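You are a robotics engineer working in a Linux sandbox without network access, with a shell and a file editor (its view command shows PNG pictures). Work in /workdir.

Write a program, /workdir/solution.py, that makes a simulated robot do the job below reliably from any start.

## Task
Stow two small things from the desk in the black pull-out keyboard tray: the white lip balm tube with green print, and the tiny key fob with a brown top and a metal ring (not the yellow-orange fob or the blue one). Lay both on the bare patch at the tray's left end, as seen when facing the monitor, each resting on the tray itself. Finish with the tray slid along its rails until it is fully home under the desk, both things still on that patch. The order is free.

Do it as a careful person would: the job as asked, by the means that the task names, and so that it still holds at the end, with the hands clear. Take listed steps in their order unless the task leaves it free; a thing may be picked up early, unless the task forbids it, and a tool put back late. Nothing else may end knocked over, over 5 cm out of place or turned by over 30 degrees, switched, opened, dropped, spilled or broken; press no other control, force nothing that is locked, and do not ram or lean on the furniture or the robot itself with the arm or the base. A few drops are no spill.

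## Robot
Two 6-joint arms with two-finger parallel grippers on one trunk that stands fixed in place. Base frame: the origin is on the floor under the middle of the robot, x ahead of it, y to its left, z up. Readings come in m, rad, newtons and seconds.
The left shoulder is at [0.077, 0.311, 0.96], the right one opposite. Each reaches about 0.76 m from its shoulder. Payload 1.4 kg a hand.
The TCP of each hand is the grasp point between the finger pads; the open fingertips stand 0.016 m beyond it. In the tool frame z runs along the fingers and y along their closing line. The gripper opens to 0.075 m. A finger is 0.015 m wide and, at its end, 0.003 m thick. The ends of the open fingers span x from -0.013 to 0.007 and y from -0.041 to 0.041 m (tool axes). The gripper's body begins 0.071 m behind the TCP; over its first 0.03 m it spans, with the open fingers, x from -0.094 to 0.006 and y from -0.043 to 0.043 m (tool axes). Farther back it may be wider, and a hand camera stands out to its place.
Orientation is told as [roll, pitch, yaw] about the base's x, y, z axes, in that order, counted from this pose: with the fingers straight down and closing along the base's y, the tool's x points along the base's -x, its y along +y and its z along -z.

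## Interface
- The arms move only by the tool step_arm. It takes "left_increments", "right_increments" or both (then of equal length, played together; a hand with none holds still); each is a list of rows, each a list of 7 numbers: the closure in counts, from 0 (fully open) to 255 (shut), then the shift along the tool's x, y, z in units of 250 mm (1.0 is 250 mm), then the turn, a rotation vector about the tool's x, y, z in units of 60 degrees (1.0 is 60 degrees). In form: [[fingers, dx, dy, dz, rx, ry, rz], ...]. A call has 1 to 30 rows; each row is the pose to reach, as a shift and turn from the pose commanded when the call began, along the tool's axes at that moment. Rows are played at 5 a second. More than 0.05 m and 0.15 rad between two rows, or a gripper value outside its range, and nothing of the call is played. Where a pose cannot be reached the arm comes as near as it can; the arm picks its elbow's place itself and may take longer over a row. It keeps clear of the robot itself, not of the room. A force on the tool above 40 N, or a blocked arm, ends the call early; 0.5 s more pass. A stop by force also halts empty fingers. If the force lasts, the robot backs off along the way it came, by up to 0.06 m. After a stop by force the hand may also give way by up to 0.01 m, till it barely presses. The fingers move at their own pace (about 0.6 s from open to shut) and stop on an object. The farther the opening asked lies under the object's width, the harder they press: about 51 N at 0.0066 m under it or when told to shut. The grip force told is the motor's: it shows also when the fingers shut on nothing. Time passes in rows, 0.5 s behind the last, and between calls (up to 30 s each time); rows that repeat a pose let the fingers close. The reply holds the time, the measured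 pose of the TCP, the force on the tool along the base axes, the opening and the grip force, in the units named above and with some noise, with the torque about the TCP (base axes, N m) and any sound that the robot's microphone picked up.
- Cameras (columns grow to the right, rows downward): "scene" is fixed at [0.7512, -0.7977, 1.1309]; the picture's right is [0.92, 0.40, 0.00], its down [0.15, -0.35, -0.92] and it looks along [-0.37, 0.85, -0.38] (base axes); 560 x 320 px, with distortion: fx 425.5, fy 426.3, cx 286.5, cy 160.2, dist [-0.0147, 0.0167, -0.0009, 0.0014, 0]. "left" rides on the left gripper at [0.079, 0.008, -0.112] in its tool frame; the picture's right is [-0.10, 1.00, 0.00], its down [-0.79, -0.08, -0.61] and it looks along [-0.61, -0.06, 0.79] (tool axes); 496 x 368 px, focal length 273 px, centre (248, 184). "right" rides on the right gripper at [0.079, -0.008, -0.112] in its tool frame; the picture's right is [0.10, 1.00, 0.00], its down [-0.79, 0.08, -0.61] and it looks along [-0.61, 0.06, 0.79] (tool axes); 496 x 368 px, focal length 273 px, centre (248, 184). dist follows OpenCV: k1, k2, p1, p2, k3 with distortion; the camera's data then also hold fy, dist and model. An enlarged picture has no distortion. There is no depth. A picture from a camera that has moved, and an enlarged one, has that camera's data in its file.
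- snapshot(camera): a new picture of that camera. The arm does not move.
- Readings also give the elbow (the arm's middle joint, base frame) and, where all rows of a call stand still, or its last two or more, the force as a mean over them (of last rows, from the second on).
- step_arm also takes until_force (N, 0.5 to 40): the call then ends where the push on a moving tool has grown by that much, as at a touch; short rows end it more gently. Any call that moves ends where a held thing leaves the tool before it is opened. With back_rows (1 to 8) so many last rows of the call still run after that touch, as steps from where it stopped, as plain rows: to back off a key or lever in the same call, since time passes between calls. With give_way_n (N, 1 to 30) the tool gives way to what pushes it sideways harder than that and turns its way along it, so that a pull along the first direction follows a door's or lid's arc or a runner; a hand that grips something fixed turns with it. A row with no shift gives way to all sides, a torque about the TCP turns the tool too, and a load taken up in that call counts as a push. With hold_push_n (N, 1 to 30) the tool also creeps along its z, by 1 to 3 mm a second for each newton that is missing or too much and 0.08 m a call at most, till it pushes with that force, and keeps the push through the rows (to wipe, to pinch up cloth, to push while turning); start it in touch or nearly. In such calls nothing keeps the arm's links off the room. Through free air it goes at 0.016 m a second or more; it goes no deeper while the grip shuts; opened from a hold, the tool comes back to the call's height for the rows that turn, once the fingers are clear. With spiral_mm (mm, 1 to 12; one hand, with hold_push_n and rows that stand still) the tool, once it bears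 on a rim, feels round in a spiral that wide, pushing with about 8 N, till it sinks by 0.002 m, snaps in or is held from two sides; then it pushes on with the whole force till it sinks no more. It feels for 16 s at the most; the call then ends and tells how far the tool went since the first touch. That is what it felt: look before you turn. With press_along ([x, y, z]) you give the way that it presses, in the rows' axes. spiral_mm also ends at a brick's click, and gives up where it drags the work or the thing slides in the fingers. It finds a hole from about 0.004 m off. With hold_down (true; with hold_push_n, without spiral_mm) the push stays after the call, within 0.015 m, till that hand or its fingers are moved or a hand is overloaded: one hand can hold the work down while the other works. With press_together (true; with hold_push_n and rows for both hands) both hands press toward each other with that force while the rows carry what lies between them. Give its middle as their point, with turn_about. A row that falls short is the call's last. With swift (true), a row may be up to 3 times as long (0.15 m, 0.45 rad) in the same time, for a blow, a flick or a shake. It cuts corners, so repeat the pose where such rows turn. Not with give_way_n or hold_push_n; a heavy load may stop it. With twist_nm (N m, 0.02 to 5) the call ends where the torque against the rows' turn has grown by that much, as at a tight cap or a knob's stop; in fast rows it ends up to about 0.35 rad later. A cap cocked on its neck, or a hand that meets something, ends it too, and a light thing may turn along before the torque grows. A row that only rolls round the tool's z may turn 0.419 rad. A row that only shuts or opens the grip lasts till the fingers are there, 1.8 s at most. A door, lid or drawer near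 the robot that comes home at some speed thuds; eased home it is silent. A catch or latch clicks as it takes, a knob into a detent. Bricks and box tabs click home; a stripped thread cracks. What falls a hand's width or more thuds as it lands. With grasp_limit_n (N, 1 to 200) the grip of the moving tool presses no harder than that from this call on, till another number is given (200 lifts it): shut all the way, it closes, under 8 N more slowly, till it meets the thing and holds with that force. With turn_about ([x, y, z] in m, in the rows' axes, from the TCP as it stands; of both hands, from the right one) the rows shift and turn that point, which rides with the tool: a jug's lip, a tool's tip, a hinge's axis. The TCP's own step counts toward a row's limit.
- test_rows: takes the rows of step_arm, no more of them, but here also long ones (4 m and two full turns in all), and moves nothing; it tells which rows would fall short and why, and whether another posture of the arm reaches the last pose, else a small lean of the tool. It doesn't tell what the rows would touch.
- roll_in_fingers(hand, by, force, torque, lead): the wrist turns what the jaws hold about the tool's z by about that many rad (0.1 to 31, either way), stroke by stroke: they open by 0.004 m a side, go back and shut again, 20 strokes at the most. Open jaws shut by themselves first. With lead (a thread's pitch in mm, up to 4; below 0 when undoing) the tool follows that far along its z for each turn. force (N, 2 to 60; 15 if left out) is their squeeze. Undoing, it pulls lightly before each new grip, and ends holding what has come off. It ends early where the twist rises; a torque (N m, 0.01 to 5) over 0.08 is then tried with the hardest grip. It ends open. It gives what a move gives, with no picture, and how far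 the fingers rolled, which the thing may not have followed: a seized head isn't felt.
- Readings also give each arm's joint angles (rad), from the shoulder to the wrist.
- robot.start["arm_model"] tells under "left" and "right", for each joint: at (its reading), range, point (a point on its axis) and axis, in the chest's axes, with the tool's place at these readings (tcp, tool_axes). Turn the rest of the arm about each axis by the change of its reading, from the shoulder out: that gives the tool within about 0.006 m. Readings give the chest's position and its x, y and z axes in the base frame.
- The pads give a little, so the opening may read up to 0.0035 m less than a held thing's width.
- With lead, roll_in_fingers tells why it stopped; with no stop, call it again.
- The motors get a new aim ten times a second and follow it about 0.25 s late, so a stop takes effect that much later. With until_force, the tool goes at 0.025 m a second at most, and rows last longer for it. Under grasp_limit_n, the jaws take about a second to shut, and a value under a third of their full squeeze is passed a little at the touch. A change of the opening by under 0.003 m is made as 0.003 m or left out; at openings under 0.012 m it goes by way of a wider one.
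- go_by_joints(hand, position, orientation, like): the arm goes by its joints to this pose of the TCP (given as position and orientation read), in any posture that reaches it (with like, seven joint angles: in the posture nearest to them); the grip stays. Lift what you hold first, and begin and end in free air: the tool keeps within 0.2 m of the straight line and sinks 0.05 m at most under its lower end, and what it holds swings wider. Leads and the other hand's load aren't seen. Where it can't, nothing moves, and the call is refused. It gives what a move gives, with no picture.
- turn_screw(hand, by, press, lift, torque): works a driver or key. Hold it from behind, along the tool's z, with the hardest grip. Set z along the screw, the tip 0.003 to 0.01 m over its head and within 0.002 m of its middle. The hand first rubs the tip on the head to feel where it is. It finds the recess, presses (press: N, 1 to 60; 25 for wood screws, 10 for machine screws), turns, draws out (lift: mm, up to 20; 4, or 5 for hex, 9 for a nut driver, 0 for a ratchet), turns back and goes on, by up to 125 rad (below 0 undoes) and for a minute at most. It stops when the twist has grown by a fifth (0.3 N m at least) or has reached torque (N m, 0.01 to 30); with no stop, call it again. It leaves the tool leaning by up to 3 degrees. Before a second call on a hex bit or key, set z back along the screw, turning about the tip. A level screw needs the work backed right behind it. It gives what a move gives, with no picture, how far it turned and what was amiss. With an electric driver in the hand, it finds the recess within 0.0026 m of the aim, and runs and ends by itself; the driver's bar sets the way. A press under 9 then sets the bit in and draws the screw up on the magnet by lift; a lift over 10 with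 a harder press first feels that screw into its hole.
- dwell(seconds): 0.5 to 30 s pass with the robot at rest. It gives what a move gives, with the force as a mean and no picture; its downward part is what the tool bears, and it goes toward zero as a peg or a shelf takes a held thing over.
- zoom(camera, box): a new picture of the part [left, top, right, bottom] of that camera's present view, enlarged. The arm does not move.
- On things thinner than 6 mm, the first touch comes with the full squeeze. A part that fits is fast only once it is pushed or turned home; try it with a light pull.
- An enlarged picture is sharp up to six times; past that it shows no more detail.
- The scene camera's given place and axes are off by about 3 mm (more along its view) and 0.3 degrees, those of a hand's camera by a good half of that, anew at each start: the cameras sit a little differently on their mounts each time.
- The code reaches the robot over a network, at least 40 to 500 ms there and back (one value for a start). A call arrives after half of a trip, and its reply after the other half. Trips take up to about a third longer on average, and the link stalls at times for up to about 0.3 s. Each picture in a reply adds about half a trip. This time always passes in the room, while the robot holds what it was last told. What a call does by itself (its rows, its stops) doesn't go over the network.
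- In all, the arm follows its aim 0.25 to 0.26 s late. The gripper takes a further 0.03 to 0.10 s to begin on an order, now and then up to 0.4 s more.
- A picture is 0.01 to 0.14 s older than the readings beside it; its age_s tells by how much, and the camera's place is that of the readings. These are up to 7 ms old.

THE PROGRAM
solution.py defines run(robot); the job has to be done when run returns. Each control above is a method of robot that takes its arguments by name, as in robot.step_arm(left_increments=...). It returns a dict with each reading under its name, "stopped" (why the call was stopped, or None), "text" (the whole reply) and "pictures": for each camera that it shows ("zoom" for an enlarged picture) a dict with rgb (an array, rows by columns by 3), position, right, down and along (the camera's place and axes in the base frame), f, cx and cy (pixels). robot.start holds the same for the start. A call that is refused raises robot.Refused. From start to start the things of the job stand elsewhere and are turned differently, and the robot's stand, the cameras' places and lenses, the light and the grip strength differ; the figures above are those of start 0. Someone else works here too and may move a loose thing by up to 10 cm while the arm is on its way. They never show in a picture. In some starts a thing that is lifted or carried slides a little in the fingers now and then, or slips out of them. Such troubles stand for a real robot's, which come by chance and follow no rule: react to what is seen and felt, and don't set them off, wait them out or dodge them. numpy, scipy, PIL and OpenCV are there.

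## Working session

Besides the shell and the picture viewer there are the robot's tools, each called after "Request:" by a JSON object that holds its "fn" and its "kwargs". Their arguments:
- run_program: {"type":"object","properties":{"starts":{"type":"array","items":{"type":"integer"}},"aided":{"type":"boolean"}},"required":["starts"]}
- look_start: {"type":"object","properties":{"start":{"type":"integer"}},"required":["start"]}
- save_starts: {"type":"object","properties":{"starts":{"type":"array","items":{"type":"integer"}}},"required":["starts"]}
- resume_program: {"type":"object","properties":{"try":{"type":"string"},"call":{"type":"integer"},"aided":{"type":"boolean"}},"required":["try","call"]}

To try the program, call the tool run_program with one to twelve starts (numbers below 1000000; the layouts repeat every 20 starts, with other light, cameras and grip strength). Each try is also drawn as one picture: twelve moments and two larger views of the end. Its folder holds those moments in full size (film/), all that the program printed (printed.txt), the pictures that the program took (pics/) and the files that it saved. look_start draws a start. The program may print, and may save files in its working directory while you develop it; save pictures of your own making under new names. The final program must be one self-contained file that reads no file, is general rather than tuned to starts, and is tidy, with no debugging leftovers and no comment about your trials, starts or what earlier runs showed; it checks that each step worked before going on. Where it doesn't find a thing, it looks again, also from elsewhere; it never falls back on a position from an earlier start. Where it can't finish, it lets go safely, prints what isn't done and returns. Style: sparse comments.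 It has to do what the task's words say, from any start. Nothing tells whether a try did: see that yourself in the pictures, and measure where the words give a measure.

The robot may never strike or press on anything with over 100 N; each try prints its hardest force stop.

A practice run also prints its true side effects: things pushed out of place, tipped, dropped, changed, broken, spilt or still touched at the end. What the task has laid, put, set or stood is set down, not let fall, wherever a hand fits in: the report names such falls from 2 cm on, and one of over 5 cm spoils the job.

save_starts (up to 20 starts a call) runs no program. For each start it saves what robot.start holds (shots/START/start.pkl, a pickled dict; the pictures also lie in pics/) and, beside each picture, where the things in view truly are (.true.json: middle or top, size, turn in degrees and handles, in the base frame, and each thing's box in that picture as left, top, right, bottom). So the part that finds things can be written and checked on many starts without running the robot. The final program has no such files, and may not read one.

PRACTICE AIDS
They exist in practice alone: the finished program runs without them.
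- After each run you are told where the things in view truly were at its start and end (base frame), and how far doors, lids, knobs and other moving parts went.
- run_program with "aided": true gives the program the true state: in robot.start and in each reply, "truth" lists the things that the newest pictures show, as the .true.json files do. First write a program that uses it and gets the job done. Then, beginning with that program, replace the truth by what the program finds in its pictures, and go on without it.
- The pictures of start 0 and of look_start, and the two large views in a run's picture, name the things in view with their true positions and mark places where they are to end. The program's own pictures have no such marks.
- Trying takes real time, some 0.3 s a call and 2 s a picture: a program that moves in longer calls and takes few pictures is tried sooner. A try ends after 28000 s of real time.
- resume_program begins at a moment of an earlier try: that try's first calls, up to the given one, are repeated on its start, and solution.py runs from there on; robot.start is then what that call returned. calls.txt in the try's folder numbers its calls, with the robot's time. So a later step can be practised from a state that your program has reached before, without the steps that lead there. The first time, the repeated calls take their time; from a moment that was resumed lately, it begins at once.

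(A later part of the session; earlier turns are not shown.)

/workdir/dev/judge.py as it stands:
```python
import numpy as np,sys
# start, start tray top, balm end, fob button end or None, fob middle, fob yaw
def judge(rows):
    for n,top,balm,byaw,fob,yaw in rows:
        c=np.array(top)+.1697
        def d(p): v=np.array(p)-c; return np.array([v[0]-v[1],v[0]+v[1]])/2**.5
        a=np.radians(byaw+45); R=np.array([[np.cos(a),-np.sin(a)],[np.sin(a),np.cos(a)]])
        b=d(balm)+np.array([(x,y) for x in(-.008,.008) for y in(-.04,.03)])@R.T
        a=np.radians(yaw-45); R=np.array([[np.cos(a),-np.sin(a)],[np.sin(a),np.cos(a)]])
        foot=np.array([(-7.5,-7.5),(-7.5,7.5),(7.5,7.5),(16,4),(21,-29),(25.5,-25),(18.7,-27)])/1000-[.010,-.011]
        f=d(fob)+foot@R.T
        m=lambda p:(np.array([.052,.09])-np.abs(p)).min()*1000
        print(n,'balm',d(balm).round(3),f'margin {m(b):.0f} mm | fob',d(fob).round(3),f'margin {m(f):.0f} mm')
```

Request:
{"fn": "run_program", "kwargs": {"starts": [7000,7001,7002,7003,7004,7005,7006,7007,7008,7009]}}

```text
start 7000: the program ran to its end; ended at 352 s after 243 calls; force stops 0; side effects: none; picture: runs/054_start7000/film.png
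truly, at the start (base frame, m): lip balm middle [0.467, 0.099, 0.715], turned -45.0 degrees; keyboard tray top [0.487, -0.119, 0.568], turned -45.0 degrees; brown key fob middle [0.345, 0.227, 0.712], turned 57.0 degrees; keyboard tray middle [0.714, -0.284, 0.558], slid to 0.24 (shut 0.0, open 0.24); lip balm cap middle [0.448, 0.079, 0.715], turned -45.0 degrees; brown key fob's button middle [0.342, 0.243, 0.72], slid to -0.0 (shut 0.0, open 0.004); white remote's on button middle [0.609, 0.177, 0.723], slid to -0.0 (shut 0.0, open 0.001); white remote's cooler button middle [0.623, 0.163, 0.723], slid to -0.0 (shut 0.0, open 0.001); white remote's warmer button middle [0.629, 0.18, 0.723], slid to -0.0 (shut 0.0, open 0.001); left clamp knob middle [0.513, 0.021, 0.637], turned to 0.0 degrees (shut 0.0, open 90.0); white remote's mode button middle [0.643, 0.166, 0.723], slid to -0.0 (shut 0.0, open 0.001); white remote control middle [0.659, 0.161, 0.715], turned 72.0 degrees; microphone boom swivel middle [0.514, 0.441, 0.977], turned to -0.0 degrees (shut 0.0, open 60.0); microphone boom wing knob middle [0.494, 0.462, 0.979], turned to 0.0 degrees (shut 0.0, open 90.0); microphone boom middle [0.542, 0.457, 1.003], turned to -0.0 degrees (shut 0.0, open 35.0); microphone stand middle [0.536, 0.456, 0.834], turned -45.0 degrees
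truly, at the end (base frame, m): lip balm middle [0.615, 0.053, 0.576], turned -63.0 degrees; keyboard tray top [0.656, 0.051, 0.568], turned -45.0 degrees; brown key fob middle [0.642, -0.013, 0.573], turned 25.0 degrees; keyboard tray middle [0.883, -0.114, 0.558], slid to 0.0 (shut 0.0, open 0.24); left ctrl key middle [0.666, -0.048, 0.593], slid to -0.0 (shut 0.0, open 0.004); system key middle [0.683, -0.064, 0.593], slid to -0.0 (shut 0.0, open 0.004); left Alt key middle [0.7, -0.081, 0.593], slid to -0.0 (shut 0.0, open 0.004); left clamp knob middle [0.513, 0.021, 0.637], turned to 0.0 degrees (shut 0.0, open 90.0); left shift key middle [0.687, -0.041, 0.594], slid to -0.0 (shut 0.0, open 0.004); Z key middle [0.708, -0.063, 0.594], slid to -0.0 (shut 0.0, open 0.004); brown key fob's button middle [0.648, 0.002, 0.581], slid to -0.0 (shut 0.0, open 0.004); X key middle [0.722, -0.076, 0.594], slid to -0.0 (shut 0.0, open 0.004); space key middle [0.75, -0.132, 0.593], slid to -0.0 (shut 0.0, open 0.004); lip balm cap middle [0.592, 0.04, 0.576], turned -63.0 degrees; C key middle [0.735, -0.09, 0.594], slid to -0.0 (shut 0.0, open 0.004); V key middle [0.748, -0.103, 0.594], slid to -0.0 (shut 0.0, open 0.004)
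truly, parts that move: keyboard tray slides from 0 (shut) to 240 (open) mm: 240 at the start, -0 to 240 on the way, 0 at the end; brown key fob's button slides from 0 (shut) to 4 (open) mm: -0 at the start, -0 to -0 on the way, -0 at the end; white remote's on button slides from 0 (shut) to 1 (open) mm: -0 at the start, -0 to -0 on the way, -0 at the end; white remote's cooler button slides from 0 (shut) to 1 (open) mm: -0 at the start, -0 to -0 on the way, -0 at the end; white remote's warmer button slides from 0 (shut) to 1 (open) mm: -0 at the start, -0 to -0 on the way, -0 at the end; left clamp knob turns from 0 (shut) to 90 (open) degrees: 0 at the start, 0 to 0 on the way, 0 at the end; white remote's mode button slides from 0 (shut) to 1 (open) mm: -0 at the start, -0 to -0 on the way, -0 at the end; microphone boom swivel turns from 0 (shut) to 60 (open) degrees: -0 at the start, -0 to -0 on the way, -0 at the end
Done: the key fob and the lip balm lie on the patch, and the tray is home.

start 7001: the program ran to its end; ended at 228 s after 170 calls; force stops 0; side effects: none; picture: runs/054_start7001/film.png
truly, at the start (base frame, m): lip balm middle [0.467, 0.17, 0.715], turned -45.0 degrees; keyboard tray top [0.487, -0.048, 0.568], turned -45.0 degrees; brown key fob middle [0.418, 0.339, 0.712], turned -71.0 degrees; keyboard tray middle [0.714, -0.213, 0.558], slid to 0.24 (shut 0.0, open 0.24); brown key fob's button middle [0.432, 0.331, 0.72], slid to -0.0 (shut 0.0, open 0.004); lip balm cap middle [0.448, 0.15, 0.715], turned -45.0 degrees; white remote's on button middle [0.609, 0.248, 0.723], slid to -0.0 (shut 0.0, open 0.001); microphone boom middle [0.541, 0.528, 1.003], turned to -0.0 degrees (shut 0.0, open 35.0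); white remote's cooler button middle [0.623, 0.234, 0.723], slid to -0.0 (shut 0.0, open 0.001); white remote's warmer button middle [0.628, 0.251, 0.723], slid to -0.0 (shut 0.0, open 0.001); white remote's mode button middle [0.643, 0.237, 0.723], slid to -0.0 (shut 0.0, open 0.001); white remote control middle [0.659, 0.232, 0.715], turned 72.0 degrees; microphone stand middle [0.536, 0.527, 0.834], turned -45.0 degrees; left speaker grille middle [0.732, 0.394, 0.849], turned -44.0 degrees; left clamp knob middle [0.513, 0.091, 0.637], turned to 0.0 degrees (shut 0.0, open 90.0); left ctrl key middle [0.497, -0.146, 0.593], slid to -0.0 (shut 0.0, open 0.004)
truly, at the end (base frame, m): lip balm middle [0.613, 0.116, 0.576], turned -47.0 degrees; keyboard tray top [0.656, 0.122, 0.568], turned -45.0 degrees; brown key fob middle [0.651, 0.1, 0.573], turned -161.0 degrees; keyboard tray middle [0.883, -0.043, 0.558], slid to 0.0 (shut 0.0, open 0.24); left clamp knob middle [0.513, 0.091, 0.637], turned to 0.0 degrees (shut 0.0, open 90.0); left ctrl key middle [0.666, 0.023, 0.593], slid to -0.0 (shut 0.0, open 0.004); system key middle [0.683, 0.007, 0.593], slid to -0.0 (shut 0.0, open 0.004); lip balm cap middle [0.594, 0.098, 0.576], turned -47.0 degrees; left Alt key middle [0.7, -0.01, 0.593], slid to -0.0 (shut 0.0, open 0.004); left shift key middle [0.687, 0.03, 0.594], slid to -0.0 (shut 0.0, open 0.004); Z key middle [0.708, 0.008, 0.594], slid to -0.0 (shut 0.0, open 0.004); brown key fob's button middle [0.643, 0.087, 0.581], slid to -0.0 (shut 0.0, open 0.004); X key middle [0.722, -0.005, 0.594], slid to -0.0 (shut 0.0, open 0.004); C key middle [0.735, -0.019, 0.594], slid to -0.0 (shut 0.0, open 0.004); caps lock key middle [0.697, 0.047, 0.595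], slid to -0.0 (shut 0.0, open 0.004); space key middle [0.75, -0.061, 0.593], slid to -0.0 (shut 0.0, open 0.004)
truly, parts that move: keyboard tray slides from 0 (shut) to 240 (open) mm: 240 at the start, -0 to 240 on the way, 0 at the end; brown key fob's button slides from 0 (shut) to 4 (open) mm: -0 at the start, -0 to -0 on the way, -0 at the end; white remote's on button slides from 0 (shut) to 1 (open) mm: -0 at the start, -0 to -0 on the way, -0 at the end; microphone boom turns from 0 (shut) to 35 (open) degrees: -0 at the start, -0 to -0 on the way, -0 at the end; white remote's cooler button slides from 0 (shut) to 1 (open) mm: -0 at the start, -0 to -0 on the way, -0 at the end; white remote's warmer button slides from 0 (shut) to 1 (open) mm: -0 at the start, -0 to -0 on the way, -0 at the end; white remote's mode button slides from 0 (shut) to 1 (open) mm: -0 at the start, -0 to -0 on the way, -0 at the end; left clamp knob turns from 0 (shut) to 90 (open) degrees: 0 at the start, 0 to 0 on the way, 0 at the end
Done: the key fob and the lip balm lie on the patch, and the tray is home.

start 7002: the program ran to its end; ended at 318 s after 213 calls; force stops 0; side effects: none; picture: runs/054_start7002/film.png
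truly, at the start (base frame, m): lip balm middle [0.361, 0.134, 0.715], turned -45.0 degrees; keyboard tray top [0.381, -0.083, 0.568], turned -45.0 degrees; brown key fob middle [0.425, 0.23, 0.712], turned 76.0 degrees; keyboard tray middle [0.608, -0.249, 0.558], slid to 0.24 (shut 0.0, open 0.24); lip balm cap middle [0.342, 0.115, 0.715], turned -45.0 degrees; brown key fob's button middle [0.417, 0.244, 0.72], slid to -0.0 (shut 0.0, open 0.004); white remote's on button middle [0.503, 0.213, 0.723], slid to -0.0 (shut 0.0, open 0.001); white remote's cooler button middle [0.517, 0.199, 0.723], slid to -0.0 (shut 0.0, open 0.001); white remote's warmer button middle [0.523, 0.215, 0.723], slid to -0.0 (shut 0.0, open 0.001); white remote's mode button middle [0.537, 0.202, 0.723], slid to -0.0 (shut 0.0, open 0.001); white remote control middle [0.553, 0.196, 0.715], turned 72.0 degrees; left clamp knob middle [0.407, 0.056, 0.637], turned to 0.0 degrees (shut 0.0, open 90.0); microphone boom swivel middle [0.408, 0.477, 0.977], turned to -0.0 degrees (shut 0.0, open 60.0); left speaker grille middle [0.626, 0.359, 0.849], turned -44.0 degrees; microphone boom middle [0.436, 0.492, 1.003], turned to -0.0 degrees (shut 0.0, open 35.0); microphone stand middle [0.43, 0.491, 0.834], turned -45.0 degrees
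truly, at the end (base frame, m): lip balm middle [0.503, 0.089, 0.576], turned -45.0 degrees; brown key fob middle [0.556, 0.052, 0.573], turned 60.0 degrees; keyboard tray middle [0.777, -0.079, 0.558], slid to -0.0 (shut 0.0, open 0.24); space key middle [0.644, -0.097, 0.593], slid to -0.0 (shut 0.0, open 0.004); left Alt key middle [0.594, -0.046, 0.593], slid to -0.0 (shut 0.0, open 0.004); right Alt key middle [0.694, -0.147, 0.593], slid to -0.0 (shut 0.0, open 0.004); system key middle [0.577, -0.029, 0.593], slid to -0.0 (shut 0.0, open 0.004); V key middle [0.642, -0.068, 0.594], slid to -0.0 (shut 0.0, open 0.004); C key middle [0.629, -0.055, 0.594], slid to -0.0 (shut 0.0, open 0.004); Fn key middle [0.711, -0.164, 0.593], slid to -0.0 (shut 0.0, open 0.004); X key middle [0.616, -0.041, 0.594], slid to -0.0 (shut 0.0, open 0.004); left ctrl key middle [0.56, -0.012, 0.593], slid to -0.0 (shut 0.0, open 0.004); Z key middle [0.602, -0.028, 0.594], slid to -0.0 (shut 0.0, open 0.004); menu key middle [0.727, -0.181, 0.593], slid to -0.0 (shut 0.0, open 0.004); G key middle [0.663, -0.061, 0.595], slid to -0.0 (shut 0.0, open 0.004); left shift key middle [0.581, -0.006, 0.594], slid to -0.0 (shut 0.0, open 0.004)
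truly, parts that move: keyboard tray slides from 0 (shut) to 240 (open) mm: 240 at the start, -0 to 240 on the way, -0 at the end; brown key fob's button slides from 0 (shut) to 4 (open) mm: -0 at the start, -0 to -0 on the way, -0 at the end; white remote's on button slides from 0 (shut) to 1 (open) mm: -0 at the start, -0 to -0 on the way, -0 at the end; white remote's cooler button slides from 0 (shut) to 1 (open) mm: -0 at the start, -0 to -0 on the way, -0 at the end; white remote's warmer button slides from 0 (shut) to 1 (open) mm: -0 at the start, -0 to -0 on the way, -0 at the end; white remote's mode button slides from 0 (shut) to 1 (open) mm: -0 at the start, -0 to -0 on the way, -0 at the end; left clamp knob turns from 0 (shut) to 90 (open) degrees: 0 at the start, 0 to 0 on the way, 0 at the end; microphone boom swivel turns from 0 (shut) to 60 (open) degrees: -0 at the start, -0 to -0 on the way, -0 at the end
Done: the key fob and the lip balm lie on the patch, and the tray is home.

start 7003: the program ran to its end; ended at 289 s after 177 calls; force stops 0; side effects: none; picture: runs/054_start7003/film.png
truly, at the start (base frame, m): lip balm middle [0.467, 0.17, 0.715], turned -45.0 degrees; keyboard tray top [0.487, -0.048, 0.568], turned -45.0 degrees; brown key fob middle [0.42, 0.337, 0.712], turned -5.0 degrees; keyboard tray middle [0.714, -0.213, 0.558], slid to 0.24 (shut 0.0, open 0.24); lip balm cap middle [0.448, 0.15, 0.715], turned -45.0 degrees; brown key fob's button middle [0.433, 0.346, 0.72], slid to -0.0 (shut 0.0, open 0.004); microphone boom swivel middle [0.514, 0.512, 0.977], turned to -0.0 degrees (shut 0.0, open 60.0); microphone boom wing knob middle [0.494, 0.532, 0.979], turned to 0.0 degrees (shut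 0.0, open 90.0); left clamp knob middle [0.513, 0.091, 0.637], turned to 0.0 degrees (shut 0.0, open 90.0); microphone boom middle [0.541, 0.528, 1.003], turned to -0.0 degrees (shut 0.0, open 35.0); white remote control middle [0.659, 0.232, 0.715], turned 72.0 degrees; microphone stand middle [0.536, 0.527, 0.834], turned -45.0 degrees; left speaker grille middle [0.732, 0.394, 0.849], turned -44.0 degrees; left ctrl key middle [0.497, -0.146, 0.593], slid to -0.0 (shut 0.0, open 0.004)
truly, at the end (base frame, m): lip balm middle [0.617, 0.124, 0.576], turned -46.0 degrees; brown key fob middle [0.648, 0.1, 0.573], turned -135.0 degrees; keyboard tray middle [0.883, -0.043, 0.558], slid to 0.0 (shut 0.0, open 0.24); left clamp knob middle [0.513, 0.091, 0.637], turned to 0.0 degrees (shut 0.0, open 90.0); left ctrl key middle [0.666, 0.023, 0.593], slid to -0.0 (shut 0.0, open 0.004); lip balm cap middle [0.598, 0.105, 0.576], turned -46.0 degrees; system key middle [0.683, 0.007, 0.593], slid to -0.0 (shut 0.0, open 0.004); left Alt key middle [0.7, -0.01, 0.593], slid to -0.0 (shut 0.0, open 0.004); left shift key middle [0.687, 0.03, 0.594], slid to -0.0 (shut 0.0, open 0.004); brown key fob's button middle [0.647, 0.084, 0.581], slid to -0.0 (shut 0.0, open 0.004); Z key middle [0.708, 0.008, 0.594], slid to -0.0 (shut 0.0, open 0.004); X key middle [0.722, -0.005, 0.594], slid to -0.0 (shut 0.0, open 0.004); caps lock key middle [0.697, 0.047, 0.595], slid to -0.0 (shut 0.0, open 0.004); C key middle [0.735, -0.019, 0.594], slid to -0.0 (shut 0.0, open 0.004); space key middle [0.75, -0.061, 0.593], slid to -0.0 (shut 0.0, open 0.004); tick key middle [0.719, 0.079, 0.598], slid to -0.0 (shut 0.0, open 0.004)
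truly, parts that move: keyboard tray slides from 0 (shut) to 240 (open) mm: 240 at the start, -0 to 240 on the way, 0 at the end; brown key fob's button slides from 0 (shut) to 4 (open) mm: -0 at the start, -0 to -0 on the way, -0 at the end; microphone boom swivel turns from 0 (shut) to 60 (open) degrees: -0 at the start, -0 to -0 on the way, -0 at the end; microphone boom wing knob turns from 0 (shut) to 90 (open) degrees: 0 at the start, 0 to 0 on the way, 0 at the end; left clamp knob turns from 0 (shut) to 90 (open) degrees: 0 at the start, 0 to 0 on the way, 0 at the end; microphone boom turns from 0 (shut) to 35 (open) degrees: -0 at the start, -0 to -0 on the way, -0 at the end; left ctrl key slides from 0 (shut) to 4 (open) mm: -0 at the start, -0 to -0 on the way, -0 at the end; left shift key slides from 0 (shut) to 4 (open) mm: -0 at the start, -0 to -0 on the way, -0 at the end
Done: the key fob and the lip balm lie on the patch, and the tray is home.

start 7004: the program ran to its end; ended at 252 s after 160 calls; force stops 0; side effects: none; picture: runs/054_start7004/film.png
truly, at the start (base frame, m): lip balm middle [0.396, 0.099, 0.715], turned -45.0 degrees; keyboard tray top [0.416, -0.119, 0.568], turned -45.0 degrees; brown key fob middle [0.411, 0.245, 0.712], turned -58.0 degrees; keyboard tray middle [0.643, -0.284, 0.558], slid to 0.24 (shut 0.0, open 0.24); lip balm cap middle [0.378, 0.079, 0.715], turned -45.0 degrees; brown key fob's button middle [0.426, 0.24, 0.72], slid to -0.0 (shut 0.0, open 0.004); white remote's on button middle [0.538, 0.177, 0.723], slid to -0.0 (shut 0.0, open 0.001); white remote's cooler button middle [0.552, 0.163, 0.723], slid to -0.0 (shut 0.0, open 0.001); white remote's warmer button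 middle [0.558, 0.18, 0.723], slid to -0.0 (shut 0.0, open 0.001); white remote's mode button middle [0.572, 0.166, 0.723], slid to -0.0 (shut 0.0, open 0.001); white remote control middle [0.588, 0.161, 0.715], turned 72.0 degrees; microphone boom swivel middle [0.444, 0.441, 0.977], turned to -0.0 degrees (shut 0.0, open 60.0); left clamp knob middle [0.442, 0.021, 0.637], turned to 0.0 degrees (shut 0.0, open 90.0); microphone boom middle [0.471, 0.457, 1.003], turned to -0.0 degrees (shut 0.0, open 35.0); left speaker grille middle [0.662, 0.323, 0.849], turned -44.0 degrees; left ctrl key middle [0.426, -0.217, 0.593], slid to -0.0 (shut 0.0, open 0.004)
truly, at the end (base frame, m): lip balm middle [0.541, 0.054, 0.576], turned -48.0 degrees; brown key fob middle [0.573, 0.028, 0.573], turned -136.0 degrees; keyboard tray middle [0.813, -0.114, 0.558], slid to -0.0 (shut 0.0, open 0.24); space key middle [0.679, -0.132, 0.593], slid to -0.0 (shut 0.0, open 0.004); left Alt key middle [0.629, -0.081, 0.593], slid to -0.0 (shut 0.0, open 0.004); system key middle [0.612, -0.064, 0.593], slid to -0.0 (shut 0.0, open 0.004); left ctrl key middle [0.596, -0.048, 0.593], slid to -0.0 (shut 0.0, open 0.004); right Alt key middle [0.729, -0.183, 0.593], slid to -0.0 (shut 0.0, open 0.004); B key middle [0.691, -0.117, 0.594], slid to -0.0 (shut 0.0, open 0.004); N key middle [0.704, -0.13, 0.594], slid to -0.0 (shut 0.0, open 0.004); Z key middle [0.638, -0.063, 0.594], slid to -0.0 (shut 0.0, open 0.004); M key middle [0.718, -0.144, 0.594], slid to -0.0 (shut 0.0, open 0.004); Fn key middle [0.746, -0.2, 0.593], slid to -0.0 (shut 0.0, open 0.004); comma key middle [0.731, -0.157, 0.594], slid to -0.0 (shut 0.0, open 0.004); left shift key middle [0.616, -0.041, 0.594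], slid to -0.0 (shut 0.0, open 0.004); full stop key middle [0.745, -0.171, 0.594], slid to -0.0 (shut 0.0, open 0.004)
truly, parts that move: keyboard tray slides from 0 (shut) to 240 (open) mm: 240 at the start, -0 to 240 on the way, -0 at the end; brown key fob's button slides from 0 (shut) to 4 (open) mm: -0 at the start, -0 to -0 on the way, -0 at the end; white remote's on button slides from 0 (shut) to 1 (open) mm: -0 at the start, -0 to -0 on the way, -0 at the end; white remote's cooler button slides from 0 (shut) to 1 (open) mm: -0 at the start, -0 to -0 on the way, -0 at the end; white remote's warmer button slides from 0 (shut) to 1 (open) mm: -0 at the start, -0 to -0 on the way, -0 at the end; white remote's mode button slides from 0 (shut) to 1 (open) mm: -0 at the start, -0 to -0 on the way, -0 at the end; microphone boom swivel turns from 0 (shut) to 60 (open) degrees: -0 at the start, -0 to -0 on the way, -0 at the end; left clamp knob turns from 0 (shut) to 90 (open) degrees: 0 at the start, 0 to 0 on the way, 0 at the end
Done: the key fob and the lip balm lie on the patch, and the tray is home.

start 7005: the program ran to its end; ended at 249 s after 160 calls; force stops 1, the hardest at 40 N; side effects: none; picture: runs/054_start7005/film.png
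truly, at the start (base frame, m): lip balm middle [0.467, 0.099, 0.715], turned -45.0 degrees; keyboard tray top [0.487, -0.119, 0.568], turned -45.0 degrees; brown key fob middle [0.429, 0.144, 0.712], turned -171.0 degrees; keyboard tray middle [0.714, -0.284, 0.558], slid to 0.24 (shut 0.0, open 0.24); microphone boom middle [0.542, 0.457, 1.003], turned to -0.0 degrees (shut 0.0, open 35.0); lip balm cap middle [0.448, 0.079, 0.715], turned -45.0 degrees; microphone stand middle [0.536, 0.456, 0.834], turned -45.0 degrees; left ctrl key middle [0.497, -0.217, 0.593], slid to -0.0 (shut 0.0, open 0.004); brown key fob's button middle [0.419, 0.132, 0.72], slid to -0.0 (shut 0.0, open 0.004); left shift key middle [0.517, -0.211, 0.594], slid to -0.0 (shut 0.0, open 0.004); caps lock key middle [0.527, -0.194, 0.595], slid to -0.0 (shut 0.0, open 0.004); system key middle [0.514, -0.234, 0.593], slid to -0.0 (shut 0.0, open 0.004); left clamp knob middle [0.513, 0.021, 0.637], turned to 0.0 degrees (shut 0.0, open 90.0); Tab key middle [0.539, -0.179, 0.597], slid to -0.0 (shut 0.0, open 0.004); tick key middle [0.549, -0.162, 0.598], slid to -0.0 (shut 0.0, open 0.004); A key middle [0.546, -0.212, 0.595], slid to -0.0 (shut 0.0, open 0.004)
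truly, at the end (base frame, m): lip balm middle [0.624, 0.044, 0.576], turned -49.0 degrees; brown key fob middle [0.645, 0.01, 0.573], turned -159.0 degrees; keyboard tray middle [0.883, -0.114, 0.558], slid to -0.0 (shut 0.0, open 0.24); left ctrl key middle [0.666, -0.048, 0.593], slid to -0.0 (shut 0.0, open 0.004); left clamp knob middle [0.513, 0.021, 0.637], turned to 0.0 degrees (shut 0.0, open 90.0); system key middle [0.683, -0.064, 0.593], slid to -0.0 (shut 0.0, open 0.004); left Alt key middle [0.7, -0.081, 0.593], slid to -0.0 (shut 0.0, open 0.004); brown key fob's button middle [0.638, -0.004, 0.581], slid to -0.0 (shut 0.0, open 0.004); lip balm cap middle [0.604, 0.026, 0.576], turned -49.0 degrees; left shift key middle [0.687, -0.041, 0.594], slid to -0.0 (shut 0.0, open 0.004); space key middle [0.75, -0.132, 0.593], slid to -0.0 (shut 0.0, open 0.004); caps lock key middle [0.697, -0.024, 0.595], slid to -0.0 (shut 0.0, open 0.004); Tab key middle [0.709, -0.009, 0.597], slid to -0.0 (shut 0.0, open 0.004); Q key middle [0.725, -0.026, 0.597], slid to -0.0 (shut 0.0, open 0.004); right Alt key middle [0.8, -0.183, 0.593], slid to -0.0 (shut 0.0, open 0.004); tick key middle [0.719, 0.008, 0.598], slid to -0.0 (shut 0.0, open 0.004)
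truly, parts that move: keyboard tray slides from 0 (shut) to 240 (open) mm: 240 at the start, -0 to 240 on the way, -0 at the end; microphone boom turns from 0 (shut) to 35 (open) degrees: -0 at the start, -0 to -0 on the way, -0 at the end; left ctrl key slides from 0 (shut) to 4 (open) mm: -0 at the start, -0 to -0 on the way, -0 at the end; brown key fob's button slides from 0 (shut) to 4 (open) mm: -0 at the start, -0 to -0 on the way, -0 at the end; left shift key slides from 0 (shut) to 4 (open) mm: -0 at the start, -0 to -0 on the way, -0 at the end; caps lock key slides from 0 (shut) to 4 (open) mm: -0 at the start, -0 to -0 on the way, -0 at the end; system key slides from 0 (shut) to 4 (open) mm: -0 at the start, -0 to -0 on the way, -0 at the end; left clamp knob turns from 0 (shut) to 90 (open) degrees: 0 at the start, 0 to 0 on the way, 0 at the end
Done: the key fob and the lip balm lie on the patch, and the tray is home.

start 7006: the program ran to its end; ended at 279 s after 197 calls; force stops 1, the hardest at 40 N; side effects: none; picture: runs/054_start7006/film.png
truly, at the start (base frame, m): lip balm middle [0.432, 0.134, 0.715], turned -45.0 degrees; keyboard tray top [0.451, -0.083, 0.568], turned -45.0 degrees; brown key fob middle [0.392, 0.162, 0.712], turned 147.0 degrees; keyboard tray middle [0.678, -0.249, 0.558], slid to 0.24 (shut 0.0, open 0.24); brown key fob's button middle [0.377, 0.16, 0.72], slid to -0.0 (shut 0.0, open 0.004); lip balm cap middle [0.413, 0.115, 0.715], turned -45.0 degrees; microphone boom swivel middle [0.479, 0.477, 0.977], turned to -0.0 degrees (shut 0.0, open 60.0); left ctrl key middle [0.461, -0.182, 0.593], slid to -0.0 (shut 0.0, open 0.004); microphone boom wing knob middle [0.459,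 0.497, 0.979], turned to 0.0 degrees (shut 0.0, open 90.0); left shift key middle [0.482, -0.175, 0.594], slid to -0.0 (shut 0.0, open 0.004); system key middle [0.478, -0.199, 0.593], slid to -0.0 (shut 0.0, open 0.004); caps lock key middle [0.492, -0.158, 0.595], slid to -0.0 (shut 0.0, open 0.004); Tab key middle [0.504, -0.143, 0.597], slid to -0.0 (shut 0.0, open 0.004); left Alt key middle [0.495, -0.216, 0.593], slid to -0.0 (shut 0.0, open 0.004); Z key middle [0.503, -0.197, 0.594], slid to -0.0 (shut 0.0, open 0.004); A key middle [0.51, -0.177, 0.595], slid to -0.0 (shut 0.0, open 0.004)
truly, at the end (base frame, m): lip balm middle [0.58, 0.087, 0.576], turned -44.0 degrees; keyboard tray top [0.621, 0.086, 0.568], turned -45.0 degrees; brown key fob middle [0.633, 0.074, 0.573], turned 61.0 degrees; keyboard tray middle [0.848, -0.079, 0.558], slid to 0.0 (shut 0.0, open 0.24); system key middle [0.648, -0.029, 0.593], slid to -0.0 (shut 0.0, open 0.004); left Alt key middle [0.664, -0.046, 0.593], slid to -0.0 (shut 0.0, open 0.004); left ctrl key middle [0.631, -0.012, 0.593], slid to -0.0 (shut 0.0, open 0.004); space key middle [0.715, -0.097, 0.593], slid to -0.0 (shut 0.0, open 0.004); Z key middle [0.673, -0.028, 0.594], slid to -0.0 (shut 0.0, open 0.004); left shift key middle [0.651, -0.006, 0.594], slid to -0.0 (shut 0.0, open 0.004); X key middle [0.686, -0.041, 0.594], slid to -0.0 (shut 0.0, open 0.004); C key middle [0.7, -0.055, 0.594], slid to -0.0 (shut 0.0, open 0.004); V key middle [0.713, -0.068, 0.594], slid to -0.0 (shut 0.0, open 0.004); left clamp knob middle [0.477, 0.056, 0.637], turned to 0.0 degrees (shut 0.0, open 90.0); B key middle [0.726, -0.082, 0.594], slid to -0.0 (shut 0.0, open 0.004); A key middle [0.68, -0.007,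 0.595], slid to -0.0 (shut 0.0, open 0.004)
truly, parts that move: keyboard tray slides from 0 (shut) to 240 (open) mm: 240 at the start, -0 to 240 on the way, 0 at the end; brown key fob's button slides from 0 (shut) to 4 (open) mm: -0 at the start, -0 to -0 on the way, -0 at the end; microphone boom swivel turns from 0 (shut) to 60 (open) degrees: -0 at the start, -0 to -0 on the way, -0 at the end; left ctrl key slides from 0 (shut) to 4 (open) mm: -0 at the start, -0 to -0 on the way, -0 at the end; microphone boom wing knob turns from 0 (shut) to 90 (open) degrees: 0 at the start, 0 to 0 on the way, 0 at the end; left shift key slides from 0 (shut) to 4 (open) mm: -0 at the start, -0 to -0 on the way, -0 at the end; system key slides from 0 (shut) to 4 (open) mm: -0 at the start, -0 to -0 on the way, -0 at the end; caps lock key slides from 0 (shut) to 4 (open) mm: -0 at the start, -0 to -0 on the way, -0 at the end
Done: the key fob and the lip balm lie on the patch, and the tray is home.

start 7007: the program ran to its end; ended at 237 s after 171 calls; force stops 1, the hardest at 40 N; side effects: none; picture: runs/054_start7007/film.png
truly, at the start (base frame, m): lip balm middle [0.467, 0.169, 0.715], turned -45.0 degrees; keyboard tray top [0.487, -0.048, 0.568], turned -45.0 degrees; brown key fob middle [0.5, 0.315, 0.712], turned -57.0 degrees; keyboard tray middle [0.714, -0.213, 0.558], slid to 0.24 (shut 0.0, open 0.24); microphone boom wing knob middle [0.494, 0.532, 0.979], turned to 0.0 degrees (shut 0.0, open 90.0); microphone boom swivel middle [0.514, 0.512, 0.977], turned to -0.0 degrees (shut 0.0, open 60.0); microphone boom middle [0.542, 0.527, 1.003], turned to -0.0 degrees (shut 0.0, open 35.0); lip balm cap middle [0.448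, 0.15, 0.715], turned -45.0 degrees; left clamp knob middle [0.513, 0.091, 0.637], turned to 0.0 degrees (shut 0.0, open 90.0); left ctrl key middle [0.497, -0.146, 0.593], slid to -0.0 (shut 0.0, open 0.004); left shift key middle [0.517, -0.14, 0.594], slid to -0.0 (shut 0.0, open 0.004); caps lock key middle [0.527, -0.123, 0.595], slid to -0.0 (shut 0.0, open 0.004); system key middle [0.514, -0.163, 0.593], slid to -0.0 (shut 0.0, open 0.004); Tab key middle [0.539, -0.108, 0.597], slid to -0.0 (shut 0.0, open 0.004); microphone stand middle [0.536, 0.527, 0.834], turned -45.0 degrees; tick key middle [0.549, -0.091, 0.598], slid to -0.0 (shut 0.0, open 0.004)
truly, at the end (base frame, m): lip balm middle [0.621, 0.123, 0.576], turned -46.0 degrees; keyboard tray top [0.656, 0.122, 0.568], turned -45.0 degrees; brown key fob middle [0.638, 0.092, 0.573], turned -153.0 degrees; keyboard tray middle [0.883, -0.044, 0.558], slid to 0.0 (shut 0.0, open 0.24); left clamp knob middle [0.513, 0.091, 0.637], turned to 0.0 degrees (shut 0.0, open 90.0); left ctrl key middle [0.666, 0.023, 0.593], slid to -0.0 (shut 0.0, open 0.004); system key middle [0.683, 0.006, 0.593], slid to -0.0 (shut 0.0, open 0.004); brown key fob's button middle [0.632, 0.077, 0.581], slid to -0.0 (shut 0.0, open 0.004); lip balm cap middle [0.602, 0.104, 0.576], turned -46.0 degrees; left Alt key middle [0.7, -0.011, 0.593], slid to -0.0 (shut 0.0, open 0.004); left shift key middle [0.687, 0.03, 0.594], slid to -0.0 (shut 0.0, open 0.004); Z key middle [0.708, 0.008, 0.594], slid to -0.0 (shut 0.0, open 0.004); X key middle [0.722, -0.006, 0.594], slid to -0.0 (shut 0.0, open 0.004); caps lock key middle [0.697, 0.047, 0.595], slid to -0.0 (shut 0.0, open 0.004); A key middle [0.715, 0.028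, 0.595], slid to -0.0 (shut 0.0, open 0.004); C key middle [0.735, -0.019, 0.594], slid to -0.0 (shut 0.0, open 0.004)
truly, parts that move: keyboard tray slides from 0 (shut) to 240 (open) mm: 240 at the start, 0 to 240 on the way, 0 at the end; microphone boom wing knob turns from 0 (shut) to 90 (open) degrees: 0 at the start, 0 to 0 on the way, 0 at the end; microphone boom swivel turns from 0 (shut) to 60 (open) degrees: -0 at the start, -0 to -0 on the way, -0 at the end; microphone boom turns from 0 (shut) to 35 (open) degrees: -0 at the start, -0 to -0 on the way, -0 at the end; left clamp knob turns from 0 (shut) to 90 (open) degrees: 0 at the start, 0 to 0 on the way, 0 at the end; left ctrl key slides from 0 (shut) to 4 (open) mm: -0 at the start, -0 to -0 on the way, -0 at the end; left shift key slides from 0 (shut) to 4 (open) mm: -0 at the start, -0 to -0 on the way, -0 at the end; caps lock key slides from 0 (shut) to 4 (open) mm: -0 at the start, -0 to -0 on the way, -0 at the end
Done: the key fob and the lip balm lie on the patch, and the tray is home.

start 7008: the program ran to its end; ended at 271 s after 182 calls; force stops 0; side effects: none; picture: runs/054_start7008/film.png
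truly, at the start (base frame, m): lip balm middle [0.396, 0.099, 0.715], turned -45.0 degrees; keyboard tray top [0.416, -0.119, 0.568], turned -45.0 degrees; brown key fob middle [0.331, 0.13, 0.712], turned 155.0 degrees; keyboard tray middle [0.643, -0.284, 0.558], slid to 0.24 (shut 0.0, open 0.24); brown key fob's button middle [0.316, 0.126, 0.72], slid to -0.0 (shut 0.0, open 0.004); lip balm cap middle [0.378, 0.079, 0.715], turned -45.0 degrees; white remote's on button middle [0.538, 0.177, 0.723], slid to -0.0 (shut 0.0, open 0.001); white remote's cooler button middle [0.552, 0.163, 0.723], slid to -0.0 (shut 0.0, open 0.001); white remote's warmer button middle [0.558, 0.18, 0.723], slid to -0.0 (shut 0.0, open 0.001); white remote's mode button middle [0.572, 0.166, 0.723], slid to -0.0 (shut 0.0, open 0.001); white remote control middle [0.588, 0.161, 0.715], turned 72.0 degrees; microphone boom wing knob middle [0.423, 0.462, 0.979], turned to 0.0 degrees (shut 0.0, open 90.0); microphone boom middle [0.471, 0.457, 1.003], turned to -0.0 degrees (shut 0.0, open 35.0); left clamp knob middle [0.442, 0.021, 0.637], turned to 0.0 degrees (shut 0.0, open 90.0); left speaker grille middle [0.662, 0.323, 0.849], turned -44.0 degrees; left ctrl key middle [0.426, -0.217, 0.593], slid to -0.0 (shut 0.0, open 0.004)
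truly, at the end (base frame, m): lip balm middle [0.546, 0.05, 0.576], turned -48.0 degrees; brown key fob middle [0.624, 0.055, 0.573], turned 44.0 degrees; keyboard tray middle [0.813, -0.114, 0.558], slid to 0.0 (shut 0.0, open 0.24); space key middle [0.679, -0.132, 0.593], slid to -0.0 (shut 0.0, open 0.004); left Alt key middle [0.629, -0.081, 0.593], slid to -0.0 (shut 0.0, open 0.004); system key middle [0.612, -0.064, 0.593], slid to -0.0 (shut 0.0, open 0.004); right Alt key middle [0.729, -0.183, 0.593], slid to -0.0 (shut 0.0, open 0.004); V key middle [0.678, -0.103, 0.594], slid to -0.0 (shut 0.0, open 0.004); B key middle [0.691, -0.117, 0.594], slid to -0.0 (shut 0.0, open 0.004); C key middle [0.664, -0.09, 0.594], slid to -0.0 (shut 0.0, open 0.004); N key middle [0.704, -0.13, 0.594], slid to -0.0 (shut 0.0, open 0.004); left ctrl key middle [0.596, -0.048, 0.593], slid to -0.0 (shut 0.0, open 0.004); X key middle [0.651, -0.076, 0.594], slid to -0.0 (shut 0.0, open 0.004); M key middle [0.718, -0.144, 0.594], slid to -0.0 (shut 0.0, open 0.004); Fn key middle [0.746, -0.2, 0.593], slid to -0.0 (shut 0.0, open 0.004); Z key middle [0.638, -0.063, 0.594], slid to -0.0 (shut 0.0, open 0.004)
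truly, parts that move: keyboard tray slides from 0 (shut) to 240 (open) mm: 240 at the start, -0 to 240 on the way, 0 at the end; brown key fob's button slides from 0 (shut) to 4 (open) mm: -0 at the start, -0 to -0 on the way, -0 at the end; white remote's on button slides from 0 (shut) to 1 (open) mm: -0 at the start, -0 to -0 on the way, -0 at the end; white remote's cooler button slides from 0 (shut) to 1 (open) mm: -0 at the start, -0 to -0 on the way, -0 at the end; white remote's warmer button slides from 0 (shut) to 1 (open) mm: -0 at the start, -0 to -0 on the way, -0 at the end; white remote's mode button slides from 0 (shut) to 1 (open) mm: -0 at the start, -0 to -0 on the way, -0 at the end; microphone boom wing knob turns from 0 (shut) to 90 (open) degrees: 0 at the start, 0 to 0 on the way, 0 at the end; microphone boom turns from 0 (shut) to 35 (open) degrees: -0 at the start, -0 to -0 on the way, -0 at the end
Done: the key fob and the lip balm lie on the patch, and the tray is home.

start 7009: the program ran to its end; ended at 283 s after 171 calls; force stops 1, the hardest at 40 N; side effects: none; picture: runs/054_start7009/film.png
truly, at the start (base frame, m): lip balm middle [0.432, 0.205, 0.715], turned -45.0 degrees; keyboard tray top [0.451, -0.012, 0.568], turned -45.0 degrees; brown key fob middle [0.391, 0.272, 0.712], turned -61.0 degrees; keyboard tray middle [0.678, -0.178, 0.558], slid to 0.24 (shut 0.0, open 0.24); lip balm cap middle [0.413, 0.186, 0.715], turned -45.0 degrees; brown key fob's button middle [0.406, 0.267, 0.72], slid to -0.0 (shut 0.0, open 0.004); left ctrl key middle [0.462, -0.111, 0.593], slid to -0.0 (shut 0.0, open 0.004); left shift key middle [0.482, -0.104, 0.594], slid to -0.0 (shut 0.0, open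 0.004); system key middle [0.478, -0.128, 0.593], slid to -0.0 (shut 0.0, open 0.004); caps lock key middle [0.492, -0.088, 0.595], slid to -0.0 (shut 0.0, open 0.004); Tab key middle [0.504, -0.072, 0.597], slid to -0.0 (shut 0.0, open 0.004); tick key middle [0.514, -0.056, 0.598], slid to -0.0 (shut 0.0, open 0.004); left Alt key middle [0.495, -0.145, 0.593], slid to -0.0 (shut 0.0, open 0.004); Z key middle [0.503, -0.126, 0.594], slid to -0.0 (shut 0.0, open 0.004); A key middle [0.51, -0.106, 0.595], slid to -0.0 (shut 0.0, open 0.004); left clamp knob middle [0.477, 0.127, 0.637], turned to 0.0 degrees (shut 0.0, open 90.0)
truly, at the end (base frame, m): lip balm middle [0.582, 0.16, 0.576], turned -45.0 degrees; keyboard tray top [0.621, 0.157, 0.568], turned -45.0 degrees; brown key fob middle [0.597, 0.125, 0.573], turned -145.0 degrees; keyboard tray middle [0.848, -0.008, 0.558], slid to -0.0 (shut 0.0, open 0.24); left clamp knob middle [0.477, 0.127, 0.637], turned to 0.0 degrees (shut 0.0, open 90.0); lip balm cap middle [0.564, 0.141, 0.576], turned -45.0 degrees; brown key fob's button middle [0.593, 0.11, 0.581], slid to -0.0 (shut 0.0, open 0.004); left ctrl key middle [0.631, 0.059, 0.593], slid to -0.0 (shut 0.0, open 0.004); system key middle [0.648, 0.042, 0.593], slid to -0.0 (shut 0.0, open 0.004); left Alt key middle [0.664, 0.025, 0.593], slid to -0.0 (shut 0.0, open 0.004); left shift key middle [0.651, 0.065, 0.594], slid to -0.0 (shut 0.0, open 0.004); Z key middle [0.673, 0.043, 0.594], slid to -0.0 (shut 0.0, open 0.004); caps lock key middle [0.661, 0.082, 0.595], slid to -0.0 (shut 0.0, open 0.004); X key middle [0.686, 0.03, 0.594], slid to -0.0 (shut 0.0, open 0.004); A key middle [0.68, 0.064, 0.595], slid to -0.0 (shut 0.0, open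 0.004); C key middle [0.7, 0.016, 0.594], slid to -0.0 (shut 0.0, open 0.004)
truly, parts that move: keyboard tray slides from 0 (shut) to 240 (open) mm: 240 at the start, -0 to 240 on the way, -0 at the end; brown key fob's button slides from 0 (shut) to 4 (open) mm: -0 at the start, -0 to -0 on the way, -0 at the end; left ctrl key slides from 0 (shut) to 4 (open) mm: -0 at the start, -0 to -0 on the way, -0 at the end; left shift key slides from 0 (shut) to 4 (open) mm: -0 at the start, -0 to -0 on the way, -0 at the end; system key slides from 0 (shut) to 4 (open) mm: -0 at the start, -0 to -0 on the way, -0 at the end; caps lock key slides from 0 (shut) to 4 (open) mm: -0 at the start, -0 to -0 on the way, -0 at the end; Tab key slides from 0 (shut) to 4 (open) mm: -0 at the start, -0 to -0 on the way, -0 at the end; tick key slides from 0 (shut) to 4 (open) mm: -0 at the start, -0 to -0 on the way, -0 at the end
Done: the key fob and the lip balm lie on the patch, and the tray is home.
```

```bash
cd /workdir/dev; PYTHONPATH=.:.. python3 -c "
from judge import judge
judge([
(7000,(0.487,-0.119),(0.615,0.053),-63,(0.642,-0.013),25),
(7001,(0.487,-0.048),(0.613,0.116),-47,(0.651,0.1),-161),
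(7002,(0.381,-0.083),(0.503,0.089),-45,(0.556,0.052),60),
(7003,(0.487,-0.048),(0.617,0.124),-46,(0.648,0.1),-135),
(7004,(0.416,-0.119),(0.541,0.054),-48,(0.573,0.028),-136),
(7005,(0.487,-0.119),(0.624,0.044),-49,(0.645,0.01),-159),
(7006,(0.451,-0.083),(0.58,0.087),-44,(0.633,0.074),61),
(7007,(0.487,-0.048),(0.621,0.123),-46,(0.638,0.092),-153),
(7008,(0.416,-0.119),(0.546,0.05),-48,(0.624,0.055),44),
(7009,(0.451,-0.012),(0.582,0.16),-45,(0.597,0.125),-145),
])"
```

```text
7000 balm [-0.031 -0.028] margin 1 mm | fob [ 0.035 -0.055] margin 7 mm
7001 balm [-0.027 -0.035] margin 15 mm | fob [ 0.011 -0.019] margin 26 mm
7002 balm [-0.035 -0.032] margin 9 mm | fob [ 0.028 -0.021] margin 5 mm
7003 balm [-0.03  -0.026] margin 14 mm | fob [ 0.009 -0.021] margin 25 mm
7004 balm [-0.034 -0.029] margin 8 mm | fob [ 0.007 -0.025] margin 27 mm
7005 balm [-0.018 -0.028] margin 22 mm | fob [ 0.021 -0.037] margin 17 mm
7006 balm [-0.029 -0.029] margin 14 mm | fob [ 0.018 -0.   ] margin 16 mm
7007 balm [-0.026 -0.024] margin 17 mm | fob [ 0.008 -0.034] margin 29 mm
7008 balm [-0.028 -0.029] margin 14 mm | fob [0.024 0.03 ] margin 13 mm
7009 balm [-0.029 -0.026] margin 15 mm | fob [ 0.006 -0.04 ] margin 29 mm
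```

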